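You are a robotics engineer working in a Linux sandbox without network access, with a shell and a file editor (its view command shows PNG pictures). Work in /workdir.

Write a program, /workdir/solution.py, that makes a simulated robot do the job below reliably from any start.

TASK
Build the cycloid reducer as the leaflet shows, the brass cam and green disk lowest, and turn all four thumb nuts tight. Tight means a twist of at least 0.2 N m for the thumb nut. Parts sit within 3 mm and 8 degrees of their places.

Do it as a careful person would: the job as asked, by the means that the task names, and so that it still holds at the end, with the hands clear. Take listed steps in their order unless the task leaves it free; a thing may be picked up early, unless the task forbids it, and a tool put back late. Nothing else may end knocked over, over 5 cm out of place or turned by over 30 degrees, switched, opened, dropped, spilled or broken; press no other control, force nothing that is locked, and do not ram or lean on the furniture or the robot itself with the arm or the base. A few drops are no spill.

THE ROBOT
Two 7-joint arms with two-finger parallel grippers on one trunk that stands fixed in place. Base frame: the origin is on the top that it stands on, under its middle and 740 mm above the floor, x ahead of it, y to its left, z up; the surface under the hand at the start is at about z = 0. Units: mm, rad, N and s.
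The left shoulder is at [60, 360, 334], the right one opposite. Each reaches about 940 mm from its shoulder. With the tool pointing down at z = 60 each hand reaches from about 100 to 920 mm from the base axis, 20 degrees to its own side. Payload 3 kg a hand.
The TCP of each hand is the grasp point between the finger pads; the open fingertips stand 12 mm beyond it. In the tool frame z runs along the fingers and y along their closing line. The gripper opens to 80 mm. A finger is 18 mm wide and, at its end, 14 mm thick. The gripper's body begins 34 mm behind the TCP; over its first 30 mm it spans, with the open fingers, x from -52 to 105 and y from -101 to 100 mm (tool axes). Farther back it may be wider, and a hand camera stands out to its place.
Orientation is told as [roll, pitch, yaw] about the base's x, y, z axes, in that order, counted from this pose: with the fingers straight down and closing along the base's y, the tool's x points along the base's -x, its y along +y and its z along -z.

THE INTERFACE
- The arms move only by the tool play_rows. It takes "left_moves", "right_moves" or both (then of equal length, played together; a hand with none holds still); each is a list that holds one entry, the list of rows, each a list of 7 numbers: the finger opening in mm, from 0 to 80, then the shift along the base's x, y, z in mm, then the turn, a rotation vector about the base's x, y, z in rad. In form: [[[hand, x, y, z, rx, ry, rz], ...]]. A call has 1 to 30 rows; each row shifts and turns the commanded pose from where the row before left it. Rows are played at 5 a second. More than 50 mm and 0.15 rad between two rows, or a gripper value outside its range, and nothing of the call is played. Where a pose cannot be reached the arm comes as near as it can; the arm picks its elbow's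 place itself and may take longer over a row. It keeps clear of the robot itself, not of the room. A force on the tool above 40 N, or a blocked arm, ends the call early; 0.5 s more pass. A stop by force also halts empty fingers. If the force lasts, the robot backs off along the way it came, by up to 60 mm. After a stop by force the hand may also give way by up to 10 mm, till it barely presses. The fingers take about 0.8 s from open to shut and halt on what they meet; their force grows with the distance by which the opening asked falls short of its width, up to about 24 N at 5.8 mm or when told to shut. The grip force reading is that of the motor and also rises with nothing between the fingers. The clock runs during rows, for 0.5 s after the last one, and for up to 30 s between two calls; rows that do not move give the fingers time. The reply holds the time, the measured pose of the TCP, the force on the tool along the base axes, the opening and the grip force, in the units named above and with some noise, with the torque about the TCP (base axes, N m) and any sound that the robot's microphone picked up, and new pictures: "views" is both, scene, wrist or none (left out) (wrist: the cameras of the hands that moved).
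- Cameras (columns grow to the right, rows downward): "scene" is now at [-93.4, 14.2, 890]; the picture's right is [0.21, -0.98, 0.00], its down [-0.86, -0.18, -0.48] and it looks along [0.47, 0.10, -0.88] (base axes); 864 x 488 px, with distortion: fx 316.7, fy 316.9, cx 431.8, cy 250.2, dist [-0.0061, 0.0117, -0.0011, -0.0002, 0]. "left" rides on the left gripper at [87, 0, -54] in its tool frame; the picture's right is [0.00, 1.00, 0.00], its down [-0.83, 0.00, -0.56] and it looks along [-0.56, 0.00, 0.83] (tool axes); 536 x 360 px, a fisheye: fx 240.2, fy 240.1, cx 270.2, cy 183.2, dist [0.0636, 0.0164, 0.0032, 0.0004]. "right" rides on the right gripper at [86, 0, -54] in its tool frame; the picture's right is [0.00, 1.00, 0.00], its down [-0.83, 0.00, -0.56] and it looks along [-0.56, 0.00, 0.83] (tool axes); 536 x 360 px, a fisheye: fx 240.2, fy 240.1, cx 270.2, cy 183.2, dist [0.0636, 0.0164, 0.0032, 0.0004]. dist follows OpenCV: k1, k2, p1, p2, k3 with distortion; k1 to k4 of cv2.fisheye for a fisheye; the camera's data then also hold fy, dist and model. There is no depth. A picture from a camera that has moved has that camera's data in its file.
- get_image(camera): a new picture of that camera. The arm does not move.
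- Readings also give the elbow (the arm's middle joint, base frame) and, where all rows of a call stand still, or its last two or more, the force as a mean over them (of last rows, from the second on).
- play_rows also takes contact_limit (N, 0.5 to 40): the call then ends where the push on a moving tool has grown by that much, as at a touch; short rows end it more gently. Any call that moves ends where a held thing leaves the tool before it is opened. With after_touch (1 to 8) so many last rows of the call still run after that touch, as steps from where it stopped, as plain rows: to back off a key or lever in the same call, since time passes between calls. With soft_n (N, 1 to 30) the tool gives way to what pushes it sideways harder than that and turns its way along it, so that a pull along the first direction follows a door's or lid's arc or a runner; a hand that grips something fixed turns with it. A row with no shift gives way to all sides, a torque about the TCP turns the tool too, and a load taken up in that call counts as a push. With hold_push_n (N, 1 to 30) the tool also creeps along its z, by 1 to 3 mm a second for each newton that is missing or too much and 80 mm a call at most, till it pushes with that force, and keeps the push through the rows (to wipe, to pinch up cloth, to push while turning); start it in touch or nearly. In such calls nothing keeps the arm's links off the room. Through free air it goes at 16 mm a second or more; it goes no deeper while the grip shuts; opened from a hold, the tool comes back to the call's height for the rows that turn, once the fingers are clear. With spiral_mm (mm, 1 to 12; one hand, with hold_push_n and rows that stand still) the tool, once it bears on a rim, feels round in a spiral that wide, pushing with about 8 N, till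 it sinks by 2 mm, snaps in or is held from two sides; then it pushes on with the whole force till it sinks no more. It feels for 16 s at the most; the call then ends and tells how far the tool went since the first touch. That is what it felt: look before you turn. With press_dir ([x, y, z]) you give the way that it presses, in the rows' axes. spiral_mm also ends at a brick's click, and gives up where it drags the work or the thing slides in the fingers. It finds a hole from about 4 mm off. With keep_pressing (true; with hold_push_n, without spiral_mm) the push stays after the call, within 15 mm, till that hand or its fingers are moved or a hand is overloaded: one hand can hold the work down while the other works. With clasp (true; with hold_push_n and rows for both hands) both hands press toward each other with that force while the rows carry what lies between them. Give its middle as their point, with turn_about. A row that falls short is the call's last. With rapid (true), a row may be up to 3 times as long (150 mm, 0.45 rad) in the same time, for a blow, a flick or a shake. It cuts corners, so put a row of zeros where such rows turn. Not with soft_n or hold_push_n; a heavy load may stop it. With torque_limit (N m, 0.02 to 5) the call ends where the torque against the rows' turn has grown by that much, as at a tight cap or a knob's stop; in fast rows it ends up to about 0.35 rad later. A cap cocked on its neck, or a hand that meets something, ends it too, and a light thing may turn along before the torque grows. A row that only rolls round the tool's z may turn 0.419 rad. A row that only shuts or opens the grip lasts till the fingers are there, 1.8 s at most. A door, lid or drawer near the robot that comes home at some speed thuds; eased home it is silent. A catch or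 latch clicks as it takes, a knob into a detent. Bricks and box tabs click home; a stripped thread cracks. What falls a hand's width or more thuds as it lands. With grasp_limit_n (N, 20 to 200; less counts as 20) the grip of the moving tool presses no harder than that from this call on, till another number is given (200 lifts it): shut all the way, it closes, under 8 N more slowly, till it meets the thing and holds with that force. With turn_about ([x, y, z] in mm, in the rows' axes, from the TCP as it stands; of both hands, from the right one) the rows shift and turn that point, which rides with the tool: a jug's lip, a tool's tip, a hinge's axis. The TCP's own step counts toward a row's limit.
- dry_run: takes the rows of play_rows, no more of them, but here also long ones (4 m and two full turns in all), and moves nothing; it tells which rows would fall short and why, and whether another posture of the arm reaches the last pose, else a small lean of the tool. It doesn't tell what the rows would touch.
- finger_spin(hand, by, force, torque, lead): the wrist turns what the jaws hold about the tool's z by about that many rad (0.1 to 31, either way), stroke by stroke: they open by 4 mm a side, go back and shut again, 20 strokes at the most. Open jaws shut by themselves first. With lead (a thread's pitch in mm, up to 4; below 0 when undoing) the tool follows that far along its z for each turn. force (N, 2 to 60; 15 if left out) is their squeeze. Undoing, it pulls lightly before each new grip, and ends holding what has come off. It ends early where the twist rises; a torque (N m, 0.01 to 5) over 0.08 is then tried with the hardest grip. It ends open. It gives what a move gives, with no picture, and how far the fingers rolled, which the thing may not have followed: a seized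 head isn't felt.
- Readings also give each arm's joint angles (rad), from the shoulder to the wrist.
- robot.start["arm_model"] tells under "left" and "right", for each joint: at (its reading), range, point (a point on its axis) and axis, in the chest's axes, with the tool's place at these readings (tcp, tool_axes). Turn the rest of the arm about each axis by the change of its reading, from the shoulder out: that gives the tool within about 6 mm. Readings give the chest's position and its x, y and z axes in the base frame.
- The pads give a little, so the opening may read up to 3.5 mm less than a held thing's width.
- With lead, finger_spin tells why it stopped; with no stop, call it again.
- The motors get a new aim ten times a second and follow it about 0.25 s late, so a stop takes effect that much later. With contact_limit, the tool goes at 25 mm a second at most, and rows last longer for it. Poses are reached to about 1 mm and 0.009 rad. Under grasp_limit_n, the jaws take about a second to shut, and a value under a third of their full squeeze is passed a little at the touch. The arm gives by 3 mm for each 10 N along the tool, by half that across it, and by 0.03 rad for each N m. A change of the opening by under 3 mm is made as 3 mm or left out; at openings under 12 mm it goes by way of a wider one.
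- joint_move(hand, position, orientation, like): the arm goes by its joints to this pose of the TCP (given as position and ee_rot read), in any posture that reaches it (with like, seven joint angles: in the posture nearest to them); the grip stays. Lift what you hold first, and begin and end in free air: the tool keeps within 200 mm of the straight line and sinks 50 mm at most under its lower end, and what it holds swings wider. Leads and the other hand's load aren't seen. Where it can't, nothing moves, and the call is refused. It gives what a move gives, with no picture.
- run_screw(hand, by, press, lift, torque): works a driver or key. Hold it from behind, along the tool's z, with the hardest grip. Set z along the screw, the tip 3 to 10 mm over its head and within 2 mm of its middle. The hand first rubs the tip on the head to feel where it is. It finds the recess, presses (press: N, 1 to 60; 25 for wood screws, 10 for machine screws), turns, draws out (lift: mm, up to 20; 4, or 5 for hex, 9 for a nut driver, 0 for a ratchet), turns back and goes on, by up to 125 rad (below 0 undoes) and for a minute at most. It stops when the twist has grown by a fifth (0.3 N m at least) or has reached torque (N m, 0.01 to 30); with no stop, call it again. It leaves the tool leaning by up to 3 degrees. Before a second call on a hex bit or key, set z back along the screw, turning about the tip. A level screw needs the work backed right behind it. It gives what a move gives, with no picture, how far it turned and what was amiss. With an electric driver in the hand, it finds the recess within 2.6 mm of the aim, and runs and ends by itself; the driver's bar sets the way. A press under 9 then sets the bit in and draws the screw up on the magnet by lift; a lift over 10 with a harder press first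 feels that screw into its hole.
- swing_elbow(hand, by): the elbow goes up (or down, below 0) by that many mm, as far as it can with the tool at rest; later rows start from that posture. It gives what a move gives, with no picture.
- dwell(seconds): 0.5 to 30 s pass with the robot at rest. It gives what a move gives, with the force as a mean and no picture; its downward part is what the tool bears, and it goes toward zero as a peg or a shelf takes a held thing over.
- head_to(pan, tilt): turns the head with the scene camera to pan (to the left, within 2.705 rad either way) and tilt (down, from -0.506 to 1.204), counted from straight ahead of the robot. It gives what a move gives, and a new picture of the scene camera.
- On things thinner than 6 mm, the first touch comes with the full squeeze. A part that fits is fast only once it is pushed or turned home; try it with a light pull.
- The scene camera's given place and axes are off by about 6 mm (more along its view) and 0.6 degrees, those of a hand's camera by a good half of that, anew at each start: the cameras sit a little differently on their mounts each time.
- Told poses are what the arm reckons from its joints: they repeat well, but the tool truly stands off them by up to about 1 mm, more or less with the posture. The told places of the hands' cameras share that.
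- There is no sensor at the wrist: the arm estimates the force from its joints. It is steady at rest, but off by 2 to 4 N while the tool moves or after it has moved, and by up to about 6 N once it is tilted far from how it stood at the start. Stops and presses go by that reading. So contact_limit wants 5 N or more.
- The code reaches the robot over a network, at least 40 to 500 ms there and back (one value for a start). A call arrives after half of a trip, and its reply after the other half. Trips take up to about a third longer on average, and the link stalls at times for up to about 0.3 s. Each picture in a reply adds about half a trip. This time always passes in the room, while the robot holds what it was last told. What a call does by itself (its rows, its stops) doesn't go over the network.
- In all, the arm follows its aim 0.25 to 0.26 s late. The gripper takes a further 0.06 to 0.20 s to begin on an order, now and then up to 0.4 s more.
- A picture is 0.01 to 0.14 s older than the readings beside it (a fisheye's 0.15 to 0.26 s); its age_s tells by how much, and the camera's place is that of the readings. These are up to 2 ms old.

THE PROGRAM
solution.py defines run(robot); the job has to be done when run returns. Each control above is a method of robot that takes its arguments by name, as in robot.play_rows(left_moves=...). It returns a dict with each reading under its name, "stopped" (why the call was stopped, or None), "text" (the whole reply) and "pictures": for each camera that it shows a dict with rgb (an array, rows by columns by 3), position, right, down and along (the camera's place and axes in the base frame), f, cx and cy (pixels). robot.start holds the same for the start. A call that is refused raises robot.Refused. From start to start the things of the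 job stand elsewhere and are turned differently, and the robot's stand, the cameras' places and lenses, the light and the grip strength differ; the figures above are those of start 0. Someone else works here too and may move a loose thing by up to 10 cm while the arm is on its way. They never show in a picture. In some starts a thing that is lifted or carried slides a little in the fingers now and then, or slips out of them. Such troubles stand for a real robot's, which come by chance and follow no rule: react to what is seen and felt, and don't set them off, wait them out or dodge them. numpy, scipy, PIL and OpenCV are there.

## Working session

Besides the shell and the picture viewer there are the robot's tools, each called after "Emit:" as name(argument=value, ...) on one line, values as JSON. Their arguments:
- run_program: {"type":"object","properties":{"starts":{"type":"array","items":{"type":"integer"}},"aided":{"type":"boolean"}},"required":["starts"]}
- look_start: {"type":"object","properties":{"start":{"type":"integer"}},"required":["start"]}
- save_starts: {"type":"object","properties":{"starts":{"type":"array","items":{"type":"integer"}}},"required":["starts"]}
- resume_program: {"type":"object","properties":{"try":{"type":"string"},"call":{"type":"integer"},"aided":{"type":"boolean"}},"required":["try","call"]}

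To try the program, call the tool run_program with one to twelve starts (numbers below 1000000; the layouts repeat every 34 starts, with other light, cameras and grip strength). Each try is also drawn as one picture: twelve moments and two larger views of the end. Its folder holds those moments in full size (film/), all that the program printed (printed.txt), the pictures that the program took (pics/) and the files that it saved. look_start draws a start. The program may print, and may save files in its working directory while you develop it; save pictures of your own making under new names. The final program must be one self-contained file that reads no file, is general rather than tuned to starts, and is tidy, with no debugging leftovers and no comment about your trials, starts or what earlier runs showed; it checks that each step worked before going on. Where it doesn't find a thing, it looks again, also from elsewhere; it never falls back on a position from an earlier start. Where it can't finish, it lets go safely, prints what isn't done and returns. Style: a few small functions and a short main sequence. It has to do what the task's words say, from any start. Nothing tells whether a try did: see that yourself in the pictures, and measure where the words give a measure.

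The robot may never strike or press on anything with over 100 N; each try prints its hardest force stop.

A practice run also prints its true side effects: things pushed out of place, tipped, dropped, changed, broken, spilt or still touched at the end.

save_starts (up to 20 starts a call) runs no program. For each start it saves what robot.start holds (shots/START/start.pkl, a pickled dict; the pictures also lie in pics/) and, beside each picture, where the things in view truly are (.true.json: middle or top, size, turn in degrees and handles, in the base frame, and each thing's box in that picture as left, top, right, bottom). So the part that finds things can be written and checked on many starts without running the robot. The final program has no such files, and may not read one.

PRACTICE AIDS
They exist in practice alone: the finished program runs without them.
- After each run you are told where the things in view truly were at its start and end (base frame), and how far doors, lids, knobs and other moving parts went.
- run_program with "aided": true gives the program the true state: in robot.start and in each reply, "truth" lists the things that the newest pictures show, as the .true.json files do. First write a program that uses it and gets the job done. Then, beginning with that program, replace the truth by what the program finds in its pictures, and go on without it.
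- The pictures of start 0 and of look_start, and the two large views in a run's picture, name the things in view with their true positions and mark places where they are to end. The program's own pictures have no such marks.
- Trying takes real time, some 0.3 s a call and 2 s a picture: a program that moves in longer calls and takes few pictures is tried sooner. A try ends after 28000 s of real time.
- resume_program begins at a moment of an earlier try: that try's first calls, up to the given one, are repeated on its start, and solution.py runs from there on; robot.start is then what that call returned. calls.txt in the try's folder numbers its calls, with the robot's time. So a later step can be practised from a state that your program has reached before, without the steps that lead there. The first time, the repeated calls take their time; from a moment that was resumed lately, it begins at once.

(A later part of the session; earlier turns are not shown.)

```bash
cd /workdir; cat dev/p3_hand.py dev/p4_plan.py
```

```text
# ---------------------------------------------------------------- moving

def rows_along(poses, width, pace):
    """Rows that lead through the poses, each at most pace mm long."""
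    rows = []
    for A, B in zip(poses, poses[1:]):
        step = step_between(A, B)
        count = int(max(1, np.ceil(norm(step[:3]) / pace), np.ceil(norm(step[3:]) / 0.14)))
        rows += [[float(width), *(step / count).tolist()]] * count
    return rows


class Hand:
    """One arm with its gripper and camera. `goal` is its commanded pose, `load` what it holds, in the tool frame."""

    def __init__(self, robot, side):
        self.robot, self.side, self.reading, self.aim = robot, side, robot.start, 80.0
        self.load, self.load_views = None, []
        self.model = robot.start["arm_model"][side]
        self.model_tool = pose(*np.add(self.model["tcp"], robot.start["chest position"]))
        self.model_tool[:3, :3] = np.transpose(self.model["tool_axes"])
        self.told_mount = inv(self.model_tool) @ camera_pose(robot.start["pictures"][side])
        self.mount, self.goal = self.told_mount.copy(), self.tool
        self.axis_points = np.add(self.model["point"], robot.start["chest position"])
        self.shoulder = self.axis_points[0, :2]
        self.easy_twist = -np.mean(self.model["range"][6]) * round(np.dot(self.model["axis"][6], self.model_tool[:3, 2]))
        self.home = pose(500, self.shoulder[1], 560) @ DOWN

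    @property
    def tool(self):
        return pose(*self.read("position"), *self.read("ee_rot")[::-1]) @ DOWN

    @property
    def width(self):
        return self.read("gripper_width")

    @property
    def askew(self):
        """How far the elbow is from its place over the line from shoulder to wrist."""
        return norm(self.read("elbow") - arm_line(self, self.tool)[0][-1])

    def read(self, name):
        return self.reading[f"{self.side}_{name}"]

    def play(self, rows, **options):
        """Plays the rows; tells why they were stopped, if they were."""
        for first in range(0, len(rows), 30):
            self.reading = self.robot.play_rows(**{f"{self.side}_moves": [rows[first:first + 30]]}, **options)
            stopped = self.reading["stopped"]
            if self.load and (self.width < 5 or "left the tool" in (stopped or "")):
                self.goal, self.load = self.tool, None
                raise Failed("the part slipped out of the fingers")
            if stopped:
                return stopped
        return None

    def rest(self, count):
        return [[float(self.aim), 0, 0, 0, 0, 0, 0]] * count

    def move(self, *poses, pace=40.0):
        """Moves through the poses in free air."""
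        stopped = self.play(rows_along([self.goal, *poses], self.aim, pace) + self.rest(1))
        error = step_between(poses[-1], self.tool)
        if stopped or norm(error[:3]) > 5 or norm(error[3:]) > 0.05:
            self.goal = self.tool
            raise Failed(f"the {self.side} hand did not get to its place")
        self.goal = poses[-1]

    def feel_to(self, goal, pace, force):
        """Moves straight to the goal, or until it touches something; tells whether it got there."""
        line = unit(step_between(self.goal, goal)[:3])
        stopped = self.play(rows_along([self.goal, goal], self.aim, pace) + self.rest(1), contact_limit=force)
        error = step_between(goal, self.tool)[:3]
        if "row's line" in (stopped or ""):
            self.goal = pose(*line * (line @ error)) @ goal
        else:
            self.goal = self.tool if stopped or norm(error) > 5 else goal
        return norm(error) < 2.5

    def press_in(self, force):
        """Pushes down and feels round for the hole."""
        self.play(self.rest(2), hold_push_n=force, spiral_mm=2, press_dir=[0, 0, -1])
        self.goal = self.tool

    def grip(self, width):
        self.aim = width
        self.play(self.rest(4))

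    def spin(self, angle, torque):
        """Screws on what is between the fingers; tells whether the twist rose to the torque."""
        self.reading = self.robot.finger_spin(hand=self.side, by=float(angle), force=15, torque=torque, lead=NUT_PITCH)
        self.goal = self.tool
        return "torque" in (self.reading["stopped"] or "")

    def look(self):
        self.play(self.rest(2), views="wrist")
        return View(self.reading["pictures"][self.side], self)

    def reaches(self, poses):
        """Asks the robot whether the arm could follow these poses."""
        poses = [self.goal, *poses[::-1][::1 + len(poses) // 28][::-1]]
        rows = [[float(self.aim), *step_between(A, B).tolist()] for A, B in zip(poses, poses[1:])]
        return "fall short" not in self.robot.dry_run(**{f"{self.side}_moves": [rows]})["text"]

    def tool_at(self, joints):
        T = np.eye(4)
        for angle, point, axis in zip(joints - self.model["at"], self.axis_points, self.model["axis"]):
            T = T @ motion(np.r_[point, np.multiply(angle, axis)]) @ pose(*-point)
        return T @ self.model_tool

    def shift_joints(self, tool, like):
        """Goes by the joints to the tool pose, in the posture nearest to `like`; tells whether that went well."""
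        turns = Rotation.from_matrix((tool @ DOWN)[:3, :3]).as_euler("xyz")
        with suppress(self.robot.Refused):
            self.reading = self.robot.joint_move(hand=self.side, position=tool[:3, 3].tolist(), orientation=turns.tolist(),
                                                 like=like.tolist())
            self.goal = self.tool
            return not self.reading["stopped"]
        return False

    def easier(self, joints, tool, limit):
        """The joints, within the limit of the given ones, that reach the tool pose with elbow and wrist least askew."""
        low, high = np.clip([joints - limit, joints + limit], *np.transpose(self.model["range"]))
        return least_squares(lambda q: np.r_[step_between(self.tool_at(q), tool) * (0.1, 0.1, 0.1, 30, 30, 30), q[2], q[4] / 2],
                             np.clip(joints, low, high), bounds=(low, high)).x

    def straighten(self):
        """Brings an elbow that has wandered sideways back over the line from shoulder to wrist, little by little."""
        if self.askew > 150:
            with suppress(self.robot.Refused):
                self.reading = self.robot.swing_elbow(hand=self.side, by=200)
        tool, before = self.tool, np.inf
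        for least in (0.25, 0.1, 0.1, 0.1, 0.1, 0.1):
            joints = np.array(self.read("joint angles"))
            better = self.easier(joints, tool, 0.45)
            if min(abs(better - joints).max(), abs(joints - before).max()) < least or not self.shift_joints(tool, better):
                return
            before = joints

    def unwind(self):
        """Goes up as far as it can and then home by the joints, whatever the posture."""
        self.play(rows_along([self.goal, raised(self.goal, max(0, 400 - self.goal[2, 3]))], self.aim, 30), contact_limit=15)
        self.goal = self.tool
        if self.goal[2, 3] > 200:
            self.shift_joints(self.home, self.easier(np.array(self.model["at"]), self.home, 3))


def calibrate(hand, views, base):
    """Finds how the camera truly sits on the hand from its pads and views of the base; gives the base's pose."""
    shifts = [pose(*shift) for shift in grid(*[np.linspace(-10, 10, 17)] * 3)]
    support = sum(edge_support(v, *pad_edges(v.width), v.tool @ shifts, 1.5) for v in views[:2])
    hand.mount = inv(shifts[int(np.argmax(support))]) @ hand.mount
    sightings = []
    for view in views:
        base = best_pose(BASE, nearby(base, 12, 2, 0.09, 0.03), [view], blur=2)
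        found, match = fit(BASE, base, [view], (5, 5, 5, 0.03, 0.03, 0.05), reaches=(7, 6, 5, 4, 3, 2, 1.5, 1.5))
        if match > 0.6:
            sightings.append((view.tool, inv(view.pose) @ found))
    if len(sightings) < 2:
        raise Failed("the base is not seen clearly")
    for reach in (5, 3, 2, 2):
        terms = [edge_terms(v, *pad_edges(v.width), v.tool, reach) for v in views]
        stiffness = np.mean([t[0] for t in terms], 0) + 0.01 * np.eye(6)
        by_pads = np.linalg.solve(stiffness, np.mean([t[1] for t in terms], 0))

        def errors(x):
            mount, placed = inv(motion(x[:6])) @ hand.mount, base @ pose(*x[6:])
            steps = [step_of(inv(placed) @ tool @ mount @ seen) for tool, seen in sightings]
            return np.r_[np.ravel(steps / np.array([0.4, 0.4, 0.4, 0.0015, 0.0015, 0.001])),
                         np.linalg.cholesky(stiffness).T @ (x[:6] - by_pads)]

        x = least_squares(errors, np.zeros(10), loss="soft_l1", x_scale="jac").x
        hand.mount, base = inv(motion(x[:6])) @ hand.mount, base @ pose(*x[6:])
    return base


# ---------------------------------------------------------------- keeping clear

def polar(hand, tool):
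    """A tool pose as radius, bearing and height about the arm's foot, the wrist's twist and the lean."""
    x, y = tool[:2, 3] - hand.shoulder
    bearing = np.arctan2(y, x)
    R = np.array([[cos(bearing), sin(bearing), 0], [-sin(bearing), cos(bearing), 0], [0, 0, 1]]) @ (tool @ DOWN)[:3, :3]
    twist = np.arctan2(R[1, 0] - R[0, 1], R[0, 0] + R[1, 1]) - hand.easy_twist
    lean = np.array([-R[1, 2], R[0, 2]]) / np.sinc(np.arccos(min(R[2, 2], 1)) / pi)
    return np.array([np.hypot(x, y), bearing, tool[2, 3], wrap(twist), *lean])


def from_polar(hand, radius, bearing, z, twist, lean_x=0.0, lean_y=0.0):
    return (pose(*hand.shoulder, yaw=bearing) @ motion(np.array([radius, 0, z, lean_x, lean_y, 0]))
            @ pose(yaw=twist + hand.easy_twist) @ DOWN)


def arm_line(hand, tool):
    """Points along the arm from the top of the hand to the elbow, and how far the wrist is from the shoulder."""
    shoulder, top = np.array([*hand.shoulder, 334]), tool[:3, 3] - 207 * tool[:3, 2]
    inward = (shoulder - top) * (1, 1, 0)
    wrist = top + 88 * unit(inward - (inward @ tool[:3, 2]) * tool[:3, 2])
    stretch, ahead = norm(wrist - shoulder), unit(wrist - shoulder)
    along = np.clip((327 ** 2 - 393 ** 2 + stretch ** 2) / (2 * stretch), -327, 327)
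    elbow = shoulder + along * ahead + np.sqrt(327 ** 2 - along ** 2) * unit((0, 0, 1) - ahead[2] * ahead)
    return np.vstack([top, np.linspace(wrist, elbow, 6)]), stretch


def above(hand, tool, height, back=0):
    """The pose so much higher and back along the tool; also farther out where the elbow would else fold too far."""
    tool, outward = raised(tool, height) @ pose(z=-back), pose(*2 * unit(tool[:2, 3] - hand.shoulder))
    while arm_line(hand, tool)[1] < 250:
        tool = outward @ tool
    return tool


def viewpoint(hand, target, distance, twist, lean):
    """The tool pose from which the hand's camera looks at the target point."""
    turned = from_polar(hand, 0, np.arctan2(*(target[:2] - hand.shoulder)[::-1]), 0, twist, 0, lean)
    return pose(*(target - apply(turned @ hand.mount, np.array([0, 0, distance])))) @ turned


def extent(boxes, tool):
    """The least and the greatest coordinates of each of the boxes that ride on the tool."""
    reach = boxes[:, :, None] * tool[:3, :3]
    return reach.min(1).sum(-1) + tool[:3, 3], reach.max(1).sum(-1) + tool[:3, 3]


NEAR, FAR = 25, 90  # how far back along the tool the hand stops to look on its way to a part


class Room:
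    """What the arms keep clear of: things, the table, and the walls beyond it (at an x) and to its right (at a y)."""

    def __init__(self, things, walls):
        self.points, self.walls = np.vstack([thing.points for thing in things]), walls
        self.tall = cKDTree(self.points[self.points[:, 2] > 60])

    def clearance(self, hand, tool, boxes):
        """The least distance (up to 20) of the arm and of the boxes in the tool frame from anything."""
        (low, high), arm = extent(boxes, tool), arm_line(hand, tool)[0]
        if low[:, 2].min() < 0.5:
            return low[:, 2].min()
        least = min(20, low[6:, 2].min(), arm[:, 2].min() - 65, self.tall.query(arm, distance_upper_bound=80)[0].min() - 55,
                    self.walls[0] - max(high[:, 0].max(), arm[:, 0].max() + 70),
                    min(low[:, 1].min(), arm[:, 1].min() - 70) - self.walls[1])
        local = (self.points - tool[:3, 3]) @ tool[:3, :3]
        local = local[((local > boxes[:, 0].min(0) - 20) & (local < boxes[:, 1].max(0) + 20)).all(1)][:, None]
        beyond = np.maximum(boxes[:, 0] - local, local - boxes[:, 1])
        return (norm(np.maximum(beyond, 0), axis=2) + np.minimum(beyond.max(2), 0)).min(initial=least)

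    def strain(self, hand, tool, boxes, rise=0):
        """How awkward it is to come in along the tool and then down by `rise` to the pose; infinite if impossible."""
        arms, stretches = zip(*(arm_line(hand, raised(tool, height)) for height in (0, rise)))
        twist, sideways = abs(polar(hand, tool)[3:5])
        bend = (unit(arms[0][1] - arms[0][-1]) - tool[:3, 2])[:2] @ unit(tool[:2, 3] - hand.shoulder)  # of the wrist
        if min(stretches) < 243 or max(stretches) > 705 or twist > 2.6 or bend < 0.05:
            return np.inf
        room = self.clearance(hand, tool, boxes)
        for back in (0, NEAR, 55, FAR) if rise else ():
            room = room if room < 1 else min(room, self.clearance(hand, above(hand, tool, rise, back), boxes))
        if room < 1:
            return np.inf
        sight = np.linspace(apply(above(hand, tool, rise, NEAR), hand.mount[:3, 3]), tool[:3, 3], 40)[:28]
        blind = self.tall.query(sight, distance_upper_bound=9)[0].min() < 5
        cramp = max(0, 7 - room) + 3 / room + max(0, 300 - min(stretches), max(stretches) - 620) / 20
        return cramp + twist / 2 + 10 * max(0, twist - 2.3, 0.3 - bend) + 3 * sideways + 5 * blind

    def is_free(self, hand, tool):
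        """Tells whether the hand and its load have plenty of room at this pose."""
        boxes = hand_boxes(max(hand.aim, hand.width), 0)
        if hand.load:
            boxes = np.vstack([boxes, [(hand.load.points.min(0), hand.load.points.max(0))]])
        return self.clearance(hand, tool, boxes) > 14

    def route(self, hand, goal):
        """Poses that lead round the arm's foot to the goal, higher up or farther ahead where something is in the way."""
        ways_out = [[T] + [above(hand, T, 0, back) for back in range(15, 121, 15)] for T in (hand.goal, goal)]
        doors = [next((T for T in way if self.is_free(hand, T)), way[0]) for way in ways_out]
        ends = np.array([polar(hand, T) for T in doors])
        count = int(np.max(abs(ends[1] - ends[0]) / (45, 45 / ends[:, 0].max(), 45, 0.13, 0.13, 0.13))) + 2
        for bulge in (0, 60, 120, 200):
            way = [pose(bulge * sin(pi * k / (count - 1))) @ from_polar(hand, *place)
                   for k, place in enumerate(np.linspace(*ends, count))]
            lifts = [next((lift for lift in range(0, 300, 15) if self.is_free(hand, above(hand, T, lift))), None) for T in way]
            if None not in lifts[1:-1]:
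                lifts = maximum_filter([lift or 0 for lift in lifts], 3)
                way = [doors[0], *(above(hand, T, lift) for T, lift in zip(way, lifts)), doors[1], goal]
                return [B for A, B in zip([hand.goal] + way, way) if norm(step_between(A, B)) > 1e-3] or [goal]
        return None


# ---------------------------------------------------------------- grips and seats

# Where the jaws close (in the part's frame), how they may lean, how far down the part they reach, its width there,
# their opening, and how far off their middle they begin, so that one of them drags the part out of a corner.
Grip = namedtuple("Grip", "sites pitches depth width opening drag", defaults=(0,))
KEYED = ("brass cam", "steel cam", "flange")  # round to grip, but not to seat
LEANS, MORE_LEANS = (0, 0.25, -0.25, 0.5, 0.7, 0.9), np.arange(-0.48, 1.0, 0.12)
STEEP_LEANS = -0.6, -0.72, -0.84, 1.1, 1.25, 1.4, 1.6  # for a part that has fallen on its side


def dragging(sites, depth, width):
    return [Grip(sites, MORE_LEANS, depth, width, 80, side * (36 - width / 2)) for side in (1, -1)]


def round_grips(kind, depth, width):
    def sites(step, *shifts):
        return [pose(yaw=yaw) @ pose(shift) for yaw in np.arange(0, SHAPES[kind].period or 0.2, step) for shift in shifts]
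    cramped = sites(0.1, 0, 3, -3, 5.5, -5.5)
    return [Grip(sites(0.2, 0), LEANS, depth, width, width + 13), Grip(cramped, MORE_LEANS, depth, width, width + 8),
            *dragging(sites(0.1, 0, 3, -3), depth, width), Grip(cramped, STEEP_LEANS, min(depth, 14), width, width + 13)]


def wall_grips(lobe):
    """One finger in a disk's bore, the other on a lobe of its rim."""
    sites = [pose(yaw=lobe) @ pose(30.6, yaw=yaw) for yaw in (pi / 2, -pi / 2)]
    return [Grip(sites, (0,), 4, 36, 46), Grip(sites, (0.4, -0.4, 0.55, 0.7, 0.85), 7, 36.3, 46)]


# The first grip of a kind is for seating it; the others get it out of cramped places.
GRIPS = {
    "roller": round_grips("roller", 14, 18),
    "lying roller": [Grip([pose(3)], (0.87, 0.8), 16.5, 18, 31),  # leans enough to stand it up
                     Grip([pose(3)], (0, 0.3, -0.3, 0.6), 16.5, 18, 31),
                     Grip([pose(x) for x in (0, 4, -4)], MORE_LEANS, 13.5, 18, 28),
                     Grip([pose(yaw=pi / 2)], MORE_LEANS, 14, 22, 32),
                     *dragging([pose(x) for x in (0, 4, -4)], 13.5, 18), *dragging([pose(yaw=pi / 2)], 14, 22)],
    "brass cam": round_grips("brass cam", 6.5, 30), "steel cam": round_grips("steel cam", 6.5, 30),
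    "green disk": wall_grips(LOBE / 2), "yellow disk": wall_grips(0),
    "flange": [*round_grips("flange", 18, 40),  # the last one is by its rim, for when its pins point up
               Grip([pose(0, 0, 49.5, yaw, pi) for yaw in np.arange(0, LOBE, 0.2)], LEANS, 25, 74, 80)],
    "bearing": round_grips("bearing", 9, 52),
    "cover": [Grip([pose(53), pose(53, yaw=pi)], (0, 0.25, -0.25, 0.5), 6, 17, 24)],
    "nut": round_grips("nut", 9.5, 26),
}


def hold(kind, site, pitch, depth):
    """The part's pose in the tool frame when the hand takes it at the site, leaning by pitch about its closing line."""
    turned = pose(pitch=pitch) @ DOWN
    pad = apply(turned, grid(np.linspace(-9, 9, 19), [0], np.linspace(-5, 12, 18)))
    lowest = pad[:, 2].min()
    middle = pad[pad[:, 2] < lowest + depth, 0].mean()
    return inv(site @ pose(-middle, 0, SHAPES[kind].height - depth - lowest) @ turned)


# Places in the base's frame; the height above them at which a part is free, the opening that lets it go, and the
# height at which that is done, where the fingers have no room lower down.
Seat = namedtuple("Seat", "places free opening drop", defaults=(0,))
DISK_TURN = pi / 14  # the disks mesh with the rollers at this turn while the brass cam points along -y
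NUT_START, NUT_DOWN, NUT_PITCH = 116.5, 110.0, 1.0
TIGHT = 0.2  # N m
SEATS = {
    "roller": Seat([pose(yaw=k * pi / 4) @ pose(RING_RADIUS, 0, PLATE_TOP) for k in range(8)], 25, 25, 2),
    "brass cam": Seat([pose(0, -THROW, PLATE_TOP, -pi / 2)], 20, 40),
    "green disk": Seat([pose(0, -THROW, PLATE_TOP, DISK_TURN)], 25, 42, 14),
    "steel cam": Seat([pose(0, THROW, PLATE_TOP + LAYER, pi / 2)], 14, 38),
    "yellow disk": Seat([pose(0, THROW, PLATE_TOP + LAYER, DISK_TURN)], 16, 42, 6),
    "flange": Seat([pose(0, 0, 80, DISK_TURN)], 24, 52),
    "bearing": Seat([pose(0, 0, 102)], 31, 62),
    "cover": Seat([pose(0, 0, 102.5)], 29, 24),
    "nut": Seat([pose(yaw=(k + 0.5) * pi / 2) @ pose(POST_RADIUS, 0, NUT_START) for k in range(4)], 11, 38),
}
ORDER = [part for part, seat in SEATS.items() for _ in seat.places]
```

```bash
cd /workdir; sed -n 1,300p dev/p5_bench.py
```

```text
# ---------------------------------------------------------------- the bench and what lies on it

FURNITURE = Counter(["leaflet", "rack"])
TILTS = {"flange": (0.2, 1.4, 2.1, pi), "roller": (0.2, 1.2, 1.5)}  # at which they are likely to come to rest after a fall
PARTS = Counter(sorted(ORDER, key=lambda part: -SHAPES[part].radius))


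class Bench:
    """The two hands and all that is known about the things round them."""

    def __init__(self, robot):
        self.hands = [Hand(robot, side) for side in ("left", "right")]
        self.fixed = [Thing("mast", pose())] + [Thing("arm", pose(*hand.shoulder)) for hand in self.hands]
        self.loose, self.built, self.base, self.walls = [], [], None, (np.inf, -np.inf)
        self.tried, self.refused = [], []  # ways that went wrong, and ways that the arms can't follow
        self.unfound = Counter()

    def things(self, but=None):
        return [thing for thing in self.fixed + self.loose + self.built if thing is not but]

    def room(self, but=None):
        return Room(self.things(but) + [Thing("leeway", pose(*hand.shoulder)) for hand in self.hands], self.walls)

    def admits(self, thing):
        return not any(other.clashes(thing) for other in self.things())

    def missing(self):
        loads = [hand.load for hand in self.hands if hand.load]
        return FURNITURE + PARTS - Counter(thing.part for thing in self.things() + loads)

    def park(self, hand):
        """Takes the hand home; tells whether it was away."""
        if norm(step_between(hand.goal, hand.home)) < 5:
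            return False
        with suppress(Failed):
            self.follow(hand, self.way_to(hand, hand.home) or [])
        self.straighten(hand)
        if norm(step_between(hand.goal, hand.home)) > 5 or hand.askew > 100:
            hand.unwind()
        return True

    def straighten(self, hand):
        if self.room().is_free(hand, hand.goal):
            hand.straighten()

    def way_to(self, hand, goal):
        self.straighten(hand)
        return self.room().route(hand, goal)

    def follow(self, hand, route):
        """Moves along the route; next to the wall in short stages, so that the elbow can't wander into it."""
        stage = 6 if hand.shoulder[1] - self.walls[1] < 300 else 99
        for first in range(0, len(route), stage):
            if first:
                self.straighten(hand)
            hand.move(*route[first:first + stage], pace=49)

    def route(self, hand, goal, *then):
        """A route to the goal, if the arm can follow it and go on through `then`. Parks the other arm first."""
        self.park(self.hands[hand is self.hands[0]])
        route = self.way_to(hand, goal)
        return route if route and hand.reaches([*route, *then]) else None

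    def travel(self, hand, goal):
        route = self.route(hand, goal)
        if not route:
            raise Failed(f"the {hand.side} hand has no way to its place")
        self.follow(hand, route)
        hand.goal = pose(*step_between(goal, hand.tool)[:3] / 4) @ goal  # bleeds off errors in the commanded pose

    def look_at(self, hands, target, distance, twist):
        """A view of the target point, if one of the hands can get there."""
        room, options = self.room(), []
        for hand, lean in product(hands, (0, 0.2, -0.2, 0.4, 0.6)):
            tool = viewpoint(hand, target, distance, twist, lean)
            options.append((room.strain(hand, tool, hand_boxes(80)) + 3 * abs(lean) + hand.goal[2, 3] / 100, hand, tool))
        for cost, hand, tool in sorted(options, key=lambda option: option[0]):
            if cost < np.inf:
                with suppress(Failed):
                    self.travel(hand, tool)
                    return [hand.look()]
        return []

    def confirm(self, thing, views, least=0.4):
        """Tells whether the views show the thing about where it is believed to be, and corrects its pose."""
        shape, others = thing.shape, self.things(thing)
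        guesses = nearby(thing.pose, 4, 1, 4 / shape.radius * bool(shape.period), 1.5 / shape.radius)
        spread = (5, 5, 0.05, 0.001, 0.001, 0.1 if shape.period else 0.001) if thing.flat else FREE
        T, match = fit(shape, best_pose(shape, guesses, views, others), views, spread, others, (3, 2, 1.5, 1.5))
        if match > least:
            thing.pose = T
        return match > least

    def notice(self, views):
        """Corrects the poses of the loose things that the views show well, and finds those that were moved."""
        for thing in list(self.loose):
            clear = [view for view in views if norm(view.pose[:3, 3] - thing.pose[:3, 3]) < 280
                     and view.share(thing, self.things(thing)) > 0.8]
            if clear and not self.confirm(thing, clear, 0.3):
                self.loose.remove(thing)
        self.discover(views, FURNITURE, self.fixed, 3)
        self.discover(views, PARTS, self.loose, 1.5)

    def discover(self, views, parts, known, cell):
        """Adds those of the parts to `known` that are missing and show in the views."""
        chart = Chart(views, self.things(), cell)
        for floor, part in product((0, 8, PLATE_TOP), parts):
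            kinds = [kind for kind in PAINTS if kind.endswith(part) and self.missing()[part]]
            sightings = [(score, Thing(kind, raised(T, floor + 8.5))) for kind in kinds
                         for score, T in chart.likely(SHAPES[kind], PAINTS[kind], floor) if score > 0.5]
            for score, thing in sorted(sightings, key=lambda sighting: -sighting[0]):
                larger = [other for other in self.things() if other.shape.radius > min(thing.shape.radius, 60)]
                thing.pose[2, 3] = max(other.floor(thing.pose) for other in larger)
                if (self.missing()[part] and abs(thing.pose[2, 3] - floor) < 9 and apart(thing.pose, self.base) < 750
                        and self.admits(thing)):
                    clear = [view for view in views if thing.shape.radius > 30 or not self.misleads(view, thing)]
                    if (clear and self.confirm(thing, best_views(clear, thing, self.things()), max(0.3, 1.02 - score))
                            and self.admits(thing)):
                        known.append(thing)

    def misleads(self, view, thing):
        """Tells whether the thing would be largely hidden in the view, or show just where a known part does."""
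        top = thing.pose[:3, 3] + (0, 0, thing.shape.face.top)
        return view.share(thing, self.things()) < 0.55 or any(view.off_sight(top, other) < min(other.shape.radius + 2, 30)
                                                              for other in self.loose + self.built)

    def search(self, part):
        """Looks for things that have gone missing, first below the hand that worked last, then all over the table."""
        if not any(thing.part == part for thing in self.loose):
            del self.unfound[part]
        last = min((hand.goal[:3, 3] for hand in self.hands), key=lambda place: place[2]) * (1, 1, 0)
        spots = grid((30, 200, 360, 500), self.base[1, 3] + np.linspace(-540, 540, 7), [0])
        traces = []
        for spot in [last, *sorted(spots, key=lambda spot: norm(spot - last))]:
            views = []
            for twist in (0.8, -0.8):
                for view in self.look_at(self.hands, spot, 280, twist) if self.missing() - self.unfound else []:
                    self.notice([view])
                    views.append(view)
            traces += self.traces(part, views) if views and self.missing()[part] else []
            traces = self.hunt(part, traces, 3 if spot is last else 0)
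        self.hunt(part, traces, 6)
        self.unfound = self.missing()

    def traces(self, part, views):
        """Scores and points at which something of the part's colour and roughly its outline shows, and nothing known."""
        chart, known = Chart(views, self.things(), 2), cKDTree(Room(self.things(), self.walls).points)
        sightings = [(score, T[:3, 3] + (0, 0, floor + SHAPES[kind].height / 2))
                     for kind, floor in product(PAINTS, (5, 85, 105)) if kind.endswith(part)
                     for score, T in chart.likely(SHAPES[kind], PAINTS[kind], floor, 0.4)]
        return [(score, spot) for score, spot in sightings if norm(spot[:2] - self.base[:2, 3]) < (750 if spot[2] < 80 else 100)
                and spot[0] < self.walls[0] - 30 and known.query(spot)[0] > 3]

    def hunt(self, part, traces, count):
        """Looks closely at the likeliest traces, as the part may lie tilted or overturned; gives the other traces."""
        for _ in range(count):
            if traces and self.missing()[part]:
                spot = max(traces, key=lambda trace: trace[0])[1]
                traces = [trace for trace in traces if norm(trace[1] - spot) > 30]
                views = [view for twist in (-1.3, 0, 1.3) for view in self.look_at(self.hands, spot, 200, twist)]
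                if len(views) > 1:
                    T, match = max((tilted_pose(part, spot, tilt, views, self.things())
                                    for tilt in TILTS.get(part, (0.1, 0.5, 1.0, 1.5))), key=lambda found: found[1])
                    if match > 0.5 and self.admits(Thing(part, T)):
                        self.loose.append(Thing(part, T))
        return traces


# The left hand's places for a first look round (x, y, yaw, pitch); the right hand's mirror them.
OUTLOOKS = [(440, 400, 1.0, 0.1), (400, 400, 1.57, 0.15), (315, 360, 0, 0.59), (215, 40, -1.25, 0.59),
            (440, 110, 0, 0.4), (440, 360, 0, 0.35)]


def look_round(bench, height):
    views = []
    for hand, (x, y, yaw, pitch) in product(bench.hands, OUTLOOKS):
        side = np.sign(hand.shoulder[1])
        with suppress(Failed):
            bench.travel(hand, above(hand, pose(x, side * y, 0, side * yaw, pitch) @ DOWN, height))
            views.append(hand.look())
    return views


def measure_base(bench, guess):
    """Goes round the base with each hand, which also calibrates its camera; gives the views."""
    bench.fixed.append(Thing("base", guess))
    try:
        rounds = [sum((bench.look_at([hand], guess[:3, 3] + (0, 0, 85), 165, twist) for twist in (-1.8, -0.6, 0.6, 1.8)), [])
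                  for hand in bench.hands[::-1]]
        A, B = (calibrate(hand, views, guess) for hand, views in zip(bench.hands[::-1], rounds))
    finally:
        bench.fixed.pop()
    bench.base = best_of(SHAFT, BASE.equivalents(A @ motion(step_of(inv(A) @ B) / 2)), sum(rounds, []))
    bench.fixed.append(Thing("base", bench.base))
    return sum(rounds, [])


def survey(bench):
    """Finds the walls, the base and all that lies on the table."""
    views = []
    for height in (205, 250, 300):
        views += look_round(bench, height)
        chart = Chart(views, bench.things(), 3)
        far_edge, right_edge = chart.table_edges()
        bench.walls = far_edge + 30, right_edge - 100
        for _, guess in chart.likely(BASE, GREY)[:1]:
            with suppress(Failed):
                return bench.notice(views + measure_base(bench, guess))
    raise Stuck("the base was not found")


# ---------------------------------------------------------------- choosing how to take and place a part

Way = namedtuple("Way", "cost hand path pose")  # path: the poses of the tool; pose: that of the part at its end
Plan = namedtuple("Plan", "cost picks ends")


def by_cost(ways):
    return sorted(ways, key=lambda way: way.cost)


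def count_alike(way, others):
    return sum(other.hand is way.hand and norm(step_between(way.path[-1], other.path[-1]) * (1, 1, 1, 60, 60, 60)) < 12
               for other in others)


def untried(bench, ways):
    """The possible ways by their cost, which grows if they were tried before."""
    ways = [(way, count_alike(way, bench.tried)) for way in ways if way.cost < np.inf]
    return by_cost(way._replace(cost=way.cost + 10 * goes) for way, goes in ways if goes < 2)


def ways_to(bench, room, hand, held, poses, boxes, rise, back=0):
    """The hand's ways of coming from above and behind to one of the poses of a part that is `held` in the tool frame."""
    costs = [(room.strain(hand, T @ inv(held), boxes, rise), T @ inv(held), T) for T in poses]
    return untried(bench, [Way(cost, hand, [above(hand, tool, rise, back), raised(tool, rise), tool], T)
                           for cost, tool, T in costs if cost < np.inf])


def seatings(bench, part, room, hand, held):
    """The ways of bringing a held part to one of its free seats."""
    seat, pitches, (pitch, roll) = SEATS[part], GRIPS[part][0].pitches, np.arcsin(inv(held)[2, :2])
    if not min(pitches) - 0.12 < pitch < max(pitches) + 0.12 or abs(roll) > 0.12 or held[2, 2] > 0:
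        return []
    free = [bench.base @ place for place in seat.places
            if not any(thing.part == part and apart(thing.pose, bench.base @ place) < 10 for thing in bench.built)]
    poses = [raised(T, seat.drop) for place in free for T in SHAPES[part].equivalents(place)]
    return ways_to(bench, room, hand, held, poses, hand_boxes(seat.opening), seat.free + 12 - seat.drop)


def plans_for(bench, thing, grip, purpose=None):
    """Plans for taking a thing with a grip; only those for which purpose(room, hand, held) gives ways to go on, if given."""
    room, boxes, plans = bench.room(thing), hand_boxes(grip.opening, grip.width), []
    for hand, site, pitch in product(bench.hands, grip.sites, grip.pitches):
        held = pose(y=grip.drag) @ hold(thing.kind, site, pitch, grip.depth)
        picks = ways_to(bench, room, hand, held, thing.shape.equivalents(thing.pose), boxes, 10, FAR)
        ends = purpose(room, hand, held @ thing.shape.turn) if picks and purpose else []
        if ends or picks and not purpose:
            cost = 6 * abs(pitch) + hand.goal[2, 3] / 400 + sum(way.cost for way in picks[:1] + ends[:1])
            plans.append(Plan(cost, picks, ends))
    return by_cost(plans)


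def choose(bench, ways):
    """The first of the ways that the robot finds itself able to follow."""
    for way in ways:
        if not count_alike(way, bench.refused):
            if bench.route(way.hand, *way.path):
                return way
            bench.refused.append(way)
    return None


def sweeps(bench, thing, cover):
    """Paths of the cover on which one of its long arms would rake the thing to a roomier place, each with a cost."""
    others = [other for other in bench.things(thing) if other is not cover]
    tree, found = cKDTree(np.vstack([other.points for other in others])), []

    def roominess(shift):
        spot = thing.middle + shift
        return min(190, *(norm(spot[:2] - hand.shoulder) for hand in bench.hands)) + min(30, tree.query(spot)[0])

    for yaw, length in product(np.arange(0, 2 * pi, 0.15), (50, 80, 110)):
        frame = pose(*thing.middle[:2], thing.points[:, 2].min() + 3, yaw)
        shift, behind = length * frame[:3, 1], apply(inv(frame), thing.points)[:, 1].min() - 13
        if roominess(shift) > roominess(0) + 8 and not any(other.clashes(Thing(thing.kind, pose(*share * shift) @ thing.pose))
                                                           for other in others for share in np.linspace(0.2, 1, 5)):
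            for side, tilt in product((0, pi), (0.05, 0.2, 0.35)):
                start = frame @ pose(y=behind, yaw=side) @ pose(14, pitch=tilt) @ pose(-88.8, yaw=pi / 4)
                away, end = pose(*unit(start[:3, 3] - thing.middle) * (40, 40, 0) + (0, 0, 70)), pose(*shift) @ start
                path = [away @ start, raised(start, 30), start, end, raised(end, 30), away @ end]
                if all(tree.query(apply(A, cover.shape.surface) + share * (B - A)[:3, 3])[0].min() > 4.5
                       for A, B in zip(path, path[1:]) for share in np.linspace(0, 1, 6)):
                    found.append((3 * tilt - roominess(shift) / 5, path))
    return sorted(found, key=lambda sweep: sweep[0])[:60]


def rakings(bench, paths, room, hand, held):
```

```bash
cd /workdir; sed -n 300,600p dev/p5_bench.py
```

```text
def rakings(bench, paths, room, hand, held):
    """The ways of taking the held cover along one of the paths."""
    ways = []
    for (cost, path), turn in product(paths, SHAPES["cover"].equivalents(np.eye(4))):
        tools = [T @ turn @ inv(held) for T in path]
        ways.append(Way(cost + sum(room.strain(hand, tool, hand_boxes(17)) for tool in tools[2:4]), hand, tools, path[2]))
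    return untried(bench, ways)


def resting(load):
    """The pose, in the tool frame, of the spot below the load as it is set down: upright if possible, else on its side."""
    leans = [T for T in (pose(pitch=pitch) @ DOWN for pitch in np.arange(-0.6, 1.1, 0.01))
             if (extent(hand_boxes(0), T)[0][:, 2] - apply(T, load.points)[:, 2].min() > [1] * 6 + [6] * 5).all()]
    lean = max(leans or [DOWN], key=lambda T: (T @ load.pose)[2, 2])
    if (lean @ load.pose)[2, 2] < cos(0.55 * np.arctan(2 * load.shape.radius / load.shape.height)):
        lean = min(leans or [DOWN], key=lambda T: abs((T @ load.pose)[2, 2]) + 0.1 * abs(T[0, 2]))
    return inv(lean) @ pose(*apply(lean, load.middle)[:2], apply(lean, load.points)[:, 2].min(), yaw_of(lean @ load.pose))


def free_spots(bench, radius):
    """Roomy places on the table, well apart from each other, first those that both arms reach with ease."""
    spots = grid(np.arange(200, 521, 20), bench.base[1, 3] + np.arange(-400, 401, 20))
    space = cKDTree(bench.room().points[:, :2]).query(spots)[0] - radius
    reach = np.array([norm(spots - hand.shoulder, axis=1) for hand in bench.hands])
    cost = np.maximum(0, np.maximum(350 - reach, reach - 600)).sum(0) / 10 - np.minimum(space, 50)
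    chosen = []
    for k in np.argsort(cost):
        if space[k] > 10 and all(norm(spots[k] - spot) > 70 for spot in chosen):
            chosen.append(spots[k])
    return chosen[:12]


# ---------------------------------------------------------------- the steps

def take(bench, thing, grip, purpose=None):
    """Takes the thing with the grip if there is a plan for it; gives the hand that did."""
    for plan in plans_for(bench, thing, grip, purpose):
        pick = choose(bench, plan.picks)
        if pick and (not purpose or choose(bench, plan.ends)):
            bench.tried.append(pick)
            thing.pose = pick.pose
            grasp(bench, pick.hand, thing, grip, inv(pick.path[-1]) @ pick.pose)
            return pick.hand
    return None


def fetch(bench, part):
    """Takes a part of this kind, if it can in a way that suits its seat, else in any way, else one that is in the way."""
    wanted = sorted((thing for thing in bench.loose if thing.part == part),
                    key=lambda thing: (thing.flat, thing.kind == part, apart(thing.pose, bench.base)))
    if not wanted:
        raise Stuck(f"the {part} was not found")
    gaps = {thing: apart(thing.pose, wanted[0].pose) - thing.shape.radius for thing in bench.loose if thing.part != part}
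    around_it = sorted((thing for thing in gaps if gaps[thing] < 130), key=gaps.get)
    for thing, grip, purpose in ([(thing, GRIPS[thing.kind][0], partial(seatings, bench, part)) for thing in wanted]
                                 + [(thing, grip, None) for thing in wanted + around_it for grip in GRIPS[thing.kind]]):
        if hand := take(bench, thing, grip, purpose):
            return hand
    if any([bench.park(hand) for hand in bench.hands]):
        raise Failed(f"the {part} cannot be reached from here")
    for thing, cover in product(wanted, [thing for thing in bench.loose if thing.part == "cover" != part]):
        if hand := rake(bench, thing, cover):
            return hand
    raise Stuck(f"the {part} cannot be reached")


def rake(bench, thing, cover):
    """Rakes a thing out of a corner with the cover if there is a plan for it; gives the hand that holds the cover."""
    for twist in (0.8, -0.8):
        for view in bench.look_at(bench.hands, thing.middle, 200, twist):
            bench.notice([view])
    if thing not in bench.loose:
        raise Failed(f"the {thing.kind} is not where it was")
    purpose = partial(rakings, bench, sweeps(bench, thing, cover))
    hand = take(bench, cover, GRIPS["cover"][0], purpose)
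    if way := hand and choose(bench, purpose(bench.room(), hand, hand.load.pose)):
        bench.tried.append(way)
        bench.travel(hand, way.path[0])
        if all(hand.feel_to(tool, 8, 20) or hand.feel_to(tool, 8, 20) for tool in way.path[1:4]):
            thing.pose = pose(*step_between(*way.path[2:4])[:3]) @ thing.pose
        hand.move(raised(hand.goal, 30), pose(*step_between(*way.path[3::2])[:3]) @ hand.goal, pace=10)
    return hand


def close_in(bench, hand, thing, grip, held):
    """Brings the open jaws round the thing, looking at it twice on the way; tells whether nothing was in their way."""
    hand.aim = grip.opening
    bench.travel(hand, above(hand, thing.pose @ inv(held), 10, FAR))
    far = hand.look()
    bench.notice([far])
    if thing not in bench.loose or bench.room(thing).clearance(hand, thing.pose @ inv(held), hand_boxes(hand.aim)) < -1:
        raise Failed(f"the {thing.kind} is not quite where it was")
    if not hand.feel_to(above(hand, thing.pose @ inv(held), 10, NEAR), 12, 12):
        return False
    views = [view for view in (hand.look(), far) if view.share(thing, bench.things(thing)) > 0.3]
    if views and not (bench.confirm(thing, views[:1]) and bench.confirm(thing, views)):
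        bench.loose.remove(thing)
        raise Failed(f"the {thing.kind} is gone")
    tool = thing.pose @ inv(held)
    hand.move(above(hand, tool, 10, NEAR - 10), pace=12)
    return hand.feel_to(raised(tool, 10), 12, 10) and hand.feel_to(tool, 12, 10)


def grasp(bench, hand, thing, grip, held):
    """Grips the thing and lifts it off."""
    if close_in(bench, hand, thing, grip, held):
        hand.grip(0)
    if not abs(hand.width - grip.width + 0.7) < 2.5:
        hand.grip(grip.opening)
        hand.move(above(hand, hand.goal, 5, NEAR), pace=12)
        raise Failed(f"the {thing.kind} was missed")
    bench.loose.remove(thing)
    hand.load, hand.load_views = Thing(thing.part, pose(y=-grip.drag) @ inv(hand.tool) @ thing.pose @ thing.shape.turn), []
    hand.move(raised(hand.goal, 10), above(hand, hand.goal, 10, NEAR), pace=12)
    inspect(hand)


def inspect(hand):
    """Looks how the load sits in the fingers; gives the view and how far that is from what was believed, if it shows."""
    load, view = hand.load, hand.look()
    shape, views = load.shape, [view.in_hand()]
    spread = 1, 1, 0.5, 0.02, 0.02, 1.5 / shape.radius if shape.period else 0.001
    T, match = fit(shape, load.pose, views, spread)
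    if match < 0.75:
        shifts = np.linspace(-10, 10, 21)
        slides = [pose(x, 0, z, pitch=pitch) @ T for x, z, pitch in grid(shifts, shifts, np.linspace(-0.35, 0.35, 15))]
        slid, slid_match = fit(shape, best_pose(shape, slides, views, blur=1.5), views, spread)
        if slid_match > max(match + 0.1, 0.6):
            T, match, hand.load_views = slid, slid_match, []
    if load.part in KEYED:
        hand.load_views += views
        turned = best_of(shape, [T @ pose(yaw=yaw) for yaw in shape.turns(1.2 / shape.radius)], hand.load_views)
        T = fit(shape, turned if abs(yaw_of(inv(T) @ turned)) > 4 / shape.radius else T, views, spread)[0]
    change, load.pose = step_of(inv(load.pose) @ T), T
    return view, norm(change * (1, 1, 1, 30, 30, 30)) if match > 0.35 else np.inf


def true_seat(bench, hand, view, place):
    """The seat as this view shows it: the arm's errors differ with its posture, and the flange has some play."""
    others = bench.built + [Thing(hand.load.kind, view.tool @ hand.load.pose)]
    base, match = fit(BASE, bench.base, [view], (2, 2, 2, 0.002, 0.002, 0.01), others)
    place = base @ inv(bench.base) @ place
    if hand.load.part == "bearing":
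        flange = others.pop(-2)
        found, match = fit(flange.shape, base @ inv(bench.base) @ flange.pose, [view], (2, 2, 0.3, 0.002, 0.002, 0.001), others)
        place[:2, 3] = found[:2, 3] if match > 0.4 else place[:2, 3]
    return place


def insert(bench, hand):
    """Brings the load to a free seat and lets it go there; tells whether it went in."""
    seat = SEATS[hand.load.part]
    for _ in range(4):
        way = choose(bench, seatings(bench, hand.load.part, bench.room(), hand, hand.load.pose))
        if way is None:
            return False
        bench.tried.append(way)
        place = raised(way.pose, -seat.drop)
        bench.travel(hand, raised(place, seat.free + 12) @ inv(hand.load.pose))
        view, change = inspect(hand)
        if change > 4:
            continue
        aim = true_seat(bench, hand, view, place)
        over, down = (raised(aim, height) @ inv(hand.load.pose) for height in (seat.free, seat.drop))
        hand.move(over, pace=6)
        if not hand.feel_to(down, 4, 8):
            hand.press_in(10)
        if hand.tool[2, 3] < down[2, 3] + 2.5:
            return check_seat(bench, hand, let_go(hand, seat.opening, hand.load.kind, place), aim)
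        hand.move(raised(hand.goal, over[2, 3] - hand.goal[2, 3]), pace=10)
    return False


def let_go(hand, opening, kind, T):
    hand.load = None
    hand.grip(opening)
    hand.move(raised(hand.goal, 20), above(hand, hand.goal, 20, NEAR), pace=15)
    return Thing(kind, T)


def check_seat(bench, hand, thing, aim):
    """Looks, if need be from several sides, whether the thing sits right down on its seat; if not, it counts as loose."""
    views, others = [hand.look()], bench.things()
    for twists in ((), (1.2,), (-1.2,)):
        views += [view for twist in twists for view in bench.look_at([hand], aim[:3, 3], 160, twist)]
        T = best_of(thing.shape, [raised(aim, z) for z in range(0, SEATS[thing.part].free, 3)], views, others)
        T, match = fit(thing.shape, T, views, (1, 1, 2, 0.02, 0.02, 0.03), others)
        if match > 0.4 and apart(aim, T) < 3 and abs(T[2, 3] - aim[2, 3]) < 3:
            bench.built.append(thing)
            return True
    if match > 0.4:
        bench.loose.append(Thing(thing.kind, T))
    raise Failed(f"the {thing.kind} is not on its seat")


def put_aside(bench, hand):
    """Sets the load down on a free spot, if possible so that it can be taken from there straight to its seat."""
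    kind, held = hand.load.kind, resting(hand.load)
    room, opening = bench.room(), hand.width + 11
    turned = [[pose(*spot, 0, yaw) for yaw in np.arange(0, 2 * pi, 0.3)] for spot in free_spots(bench, SHAPES[kind].radius)]
    ways = [way for poses in turned for way in ways_to(bench, room, hand, held, poses, hand_boxes(opening), 20)[:6:2]]
    for purpose, way in product((partial(seatings, bench, kind), None), ways):
        if plans_for(bench, Thing(kind, way.pose), GRIPS[kind][0], purpose) and choose(bench, [way]):
            bench.tried.append(way)
            bench.travel(hand, way.path[1])
            hand.feel_to(raised(way.path[2], -1.5), 3, 7)
            if hand.tool[2, 3] > way.path[2][2, 3] + 15:
                raise Failed("the spot is not free")
            upright = (inv(held) @ hand.load.pose)[2, 2] > 0.99  # else it has to be looked for once it has settled
            return bench.loose.extend([let_go(hand, opening, kind, way.pose)] * int(upright))
    raise Stuck(f"there is no room to set the {kind} down")


def install(bench, part):
    """Gets one more part of this kind onto its seat, or else one step nearer to it; tells which."""
    hand = next((hand for hand in bench.hands if hand.load), None)
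    if hand is None:
        bench.search(part)
        hand = fetch(bench, part)
    if hand.load.part == part and insert(bench, hand):
        return True
    put_aside(bench, hand)
    return False


def tighten(bench, nut):
    """Runs a nut some way down its stud; tells whether it is then felt to be tight and seen to be down."""
    opening, room = GRIPS["nut"][0].opening, bench.room(nut)
    held = hold("nut", pose(), 0, 8)
    strokes = {hand: [from_polar(hand, *polar(hand, nut.pose @ inv(held))[:3], twist) for twist in np.linspace(-0.3, -2.6, 9)]
               for hand in bench.hands}
    hand = min(strokes, key=lambda hand: sum(min(room.strain(hand, T, hand_boxes(opening)), 99) for T in strokes[hand]))
    hand.aim = opening
    bench.travel(hand, above(hand, strokes[hand][0], 35))
    bench.straighten(hand)
    locate_nut(bench, hand, nut)
    tool = pose(*nut.pose[:3, 3] - (strokes[hand][0] @ held)[:3, 3]) @ strokes[hand][0]
    hand.move(raised(tool, 22), pace=12)
    hand.feel_to(tool, 6, 10)
    angle = 2 * pi * (nut.pose[2, 3] - NUT_DOWN + 1.5) / NUT_PITCH
    tight = hand.spin(np.clip(angle, 6, 18), 1.25 * TIGHT) or hand.spin(0.5, 1.1 * TIGHT)
    if tight:
        hand.spin(0.5, 1.6 * TIGHT)
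    hand.grip(opening)
    hand.move(raised(hand.goal, 20), above(hand, hand.goal, 45), pace=15)
    locate_nut(bench, hand, nut)
    return tight and nut.pose[2, 3] < NUT_DOWN + 2


def locate_nut(bench, hand, nut):
    """Looks how far down its stud a nut is."""
    views, others = [hand.look()], bench.things(nut)
    poses = [raised(nut.pose, z - nut.pose[2, 3]) @ pose(yaw=yaw)
             for z in np.arange(NUT_DOWN - 1, NUT_START + 3, 0.75) for yaw in nut.shape.turns(0.1)]
    nut.pose, match = fit(nut.shape, best_pose(nut.shape, poses, views, others), views, (0.5, 0.5, 1, 0.001, 0.001, 0.1), others)


def persist(bench, step, what, goes):
    """Has so many goes at a step, each from what is then seen and felt; tells whether it was done."""
    bench.tried.clear()
    for _ in range(goes):
        bench.refused.clear()
        try:
            if step(bench, what):
                return True
        except Failed as mishap:
            print(f"Trying again: {mishap}.")
    return False


def withdraw(bench):
    """Sets down what is still held and takes both hands out of the way."""
    for hand in sorted(bench.hands, key=lambda hand: not hand.load):
        with suppress(Failed, Stuck):
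            if hand.load:
                put_aside(bench, hand)
        with suppress(Failed):
            if hand.load:
                hand.feel_to(raised(hand.goal, -hand.goal[2, 3]), 6, 8)
                let_go(hand, hand.width + 11, hand.load.kind, hand.tool @ hand.load.pose)
        with suppress(Failed):
            bench.park(hand)


def run(robot):
    bench = Bench(robot)
    try:
        survey(bench)
        for part in ORDER:
            if not persist(bench, install, part, 20):
                raise Stuck(f"the {part} did not go in")
        slack = [nut for nut in bench.built[-4:] if not persist(bench, tighten, nut, 8)]
        print(f"Not done: {len(slack)} of the nuts did not come tight." if slack else "The reducer is built and tight.")
    except Stuck as trouble:
        print(f"Not done: {trouble}. Still to fit: {', '.join(ORDER[len(bench.built):])}. No nut is tight yet.")
    finally:
        withdraw(bench)
```

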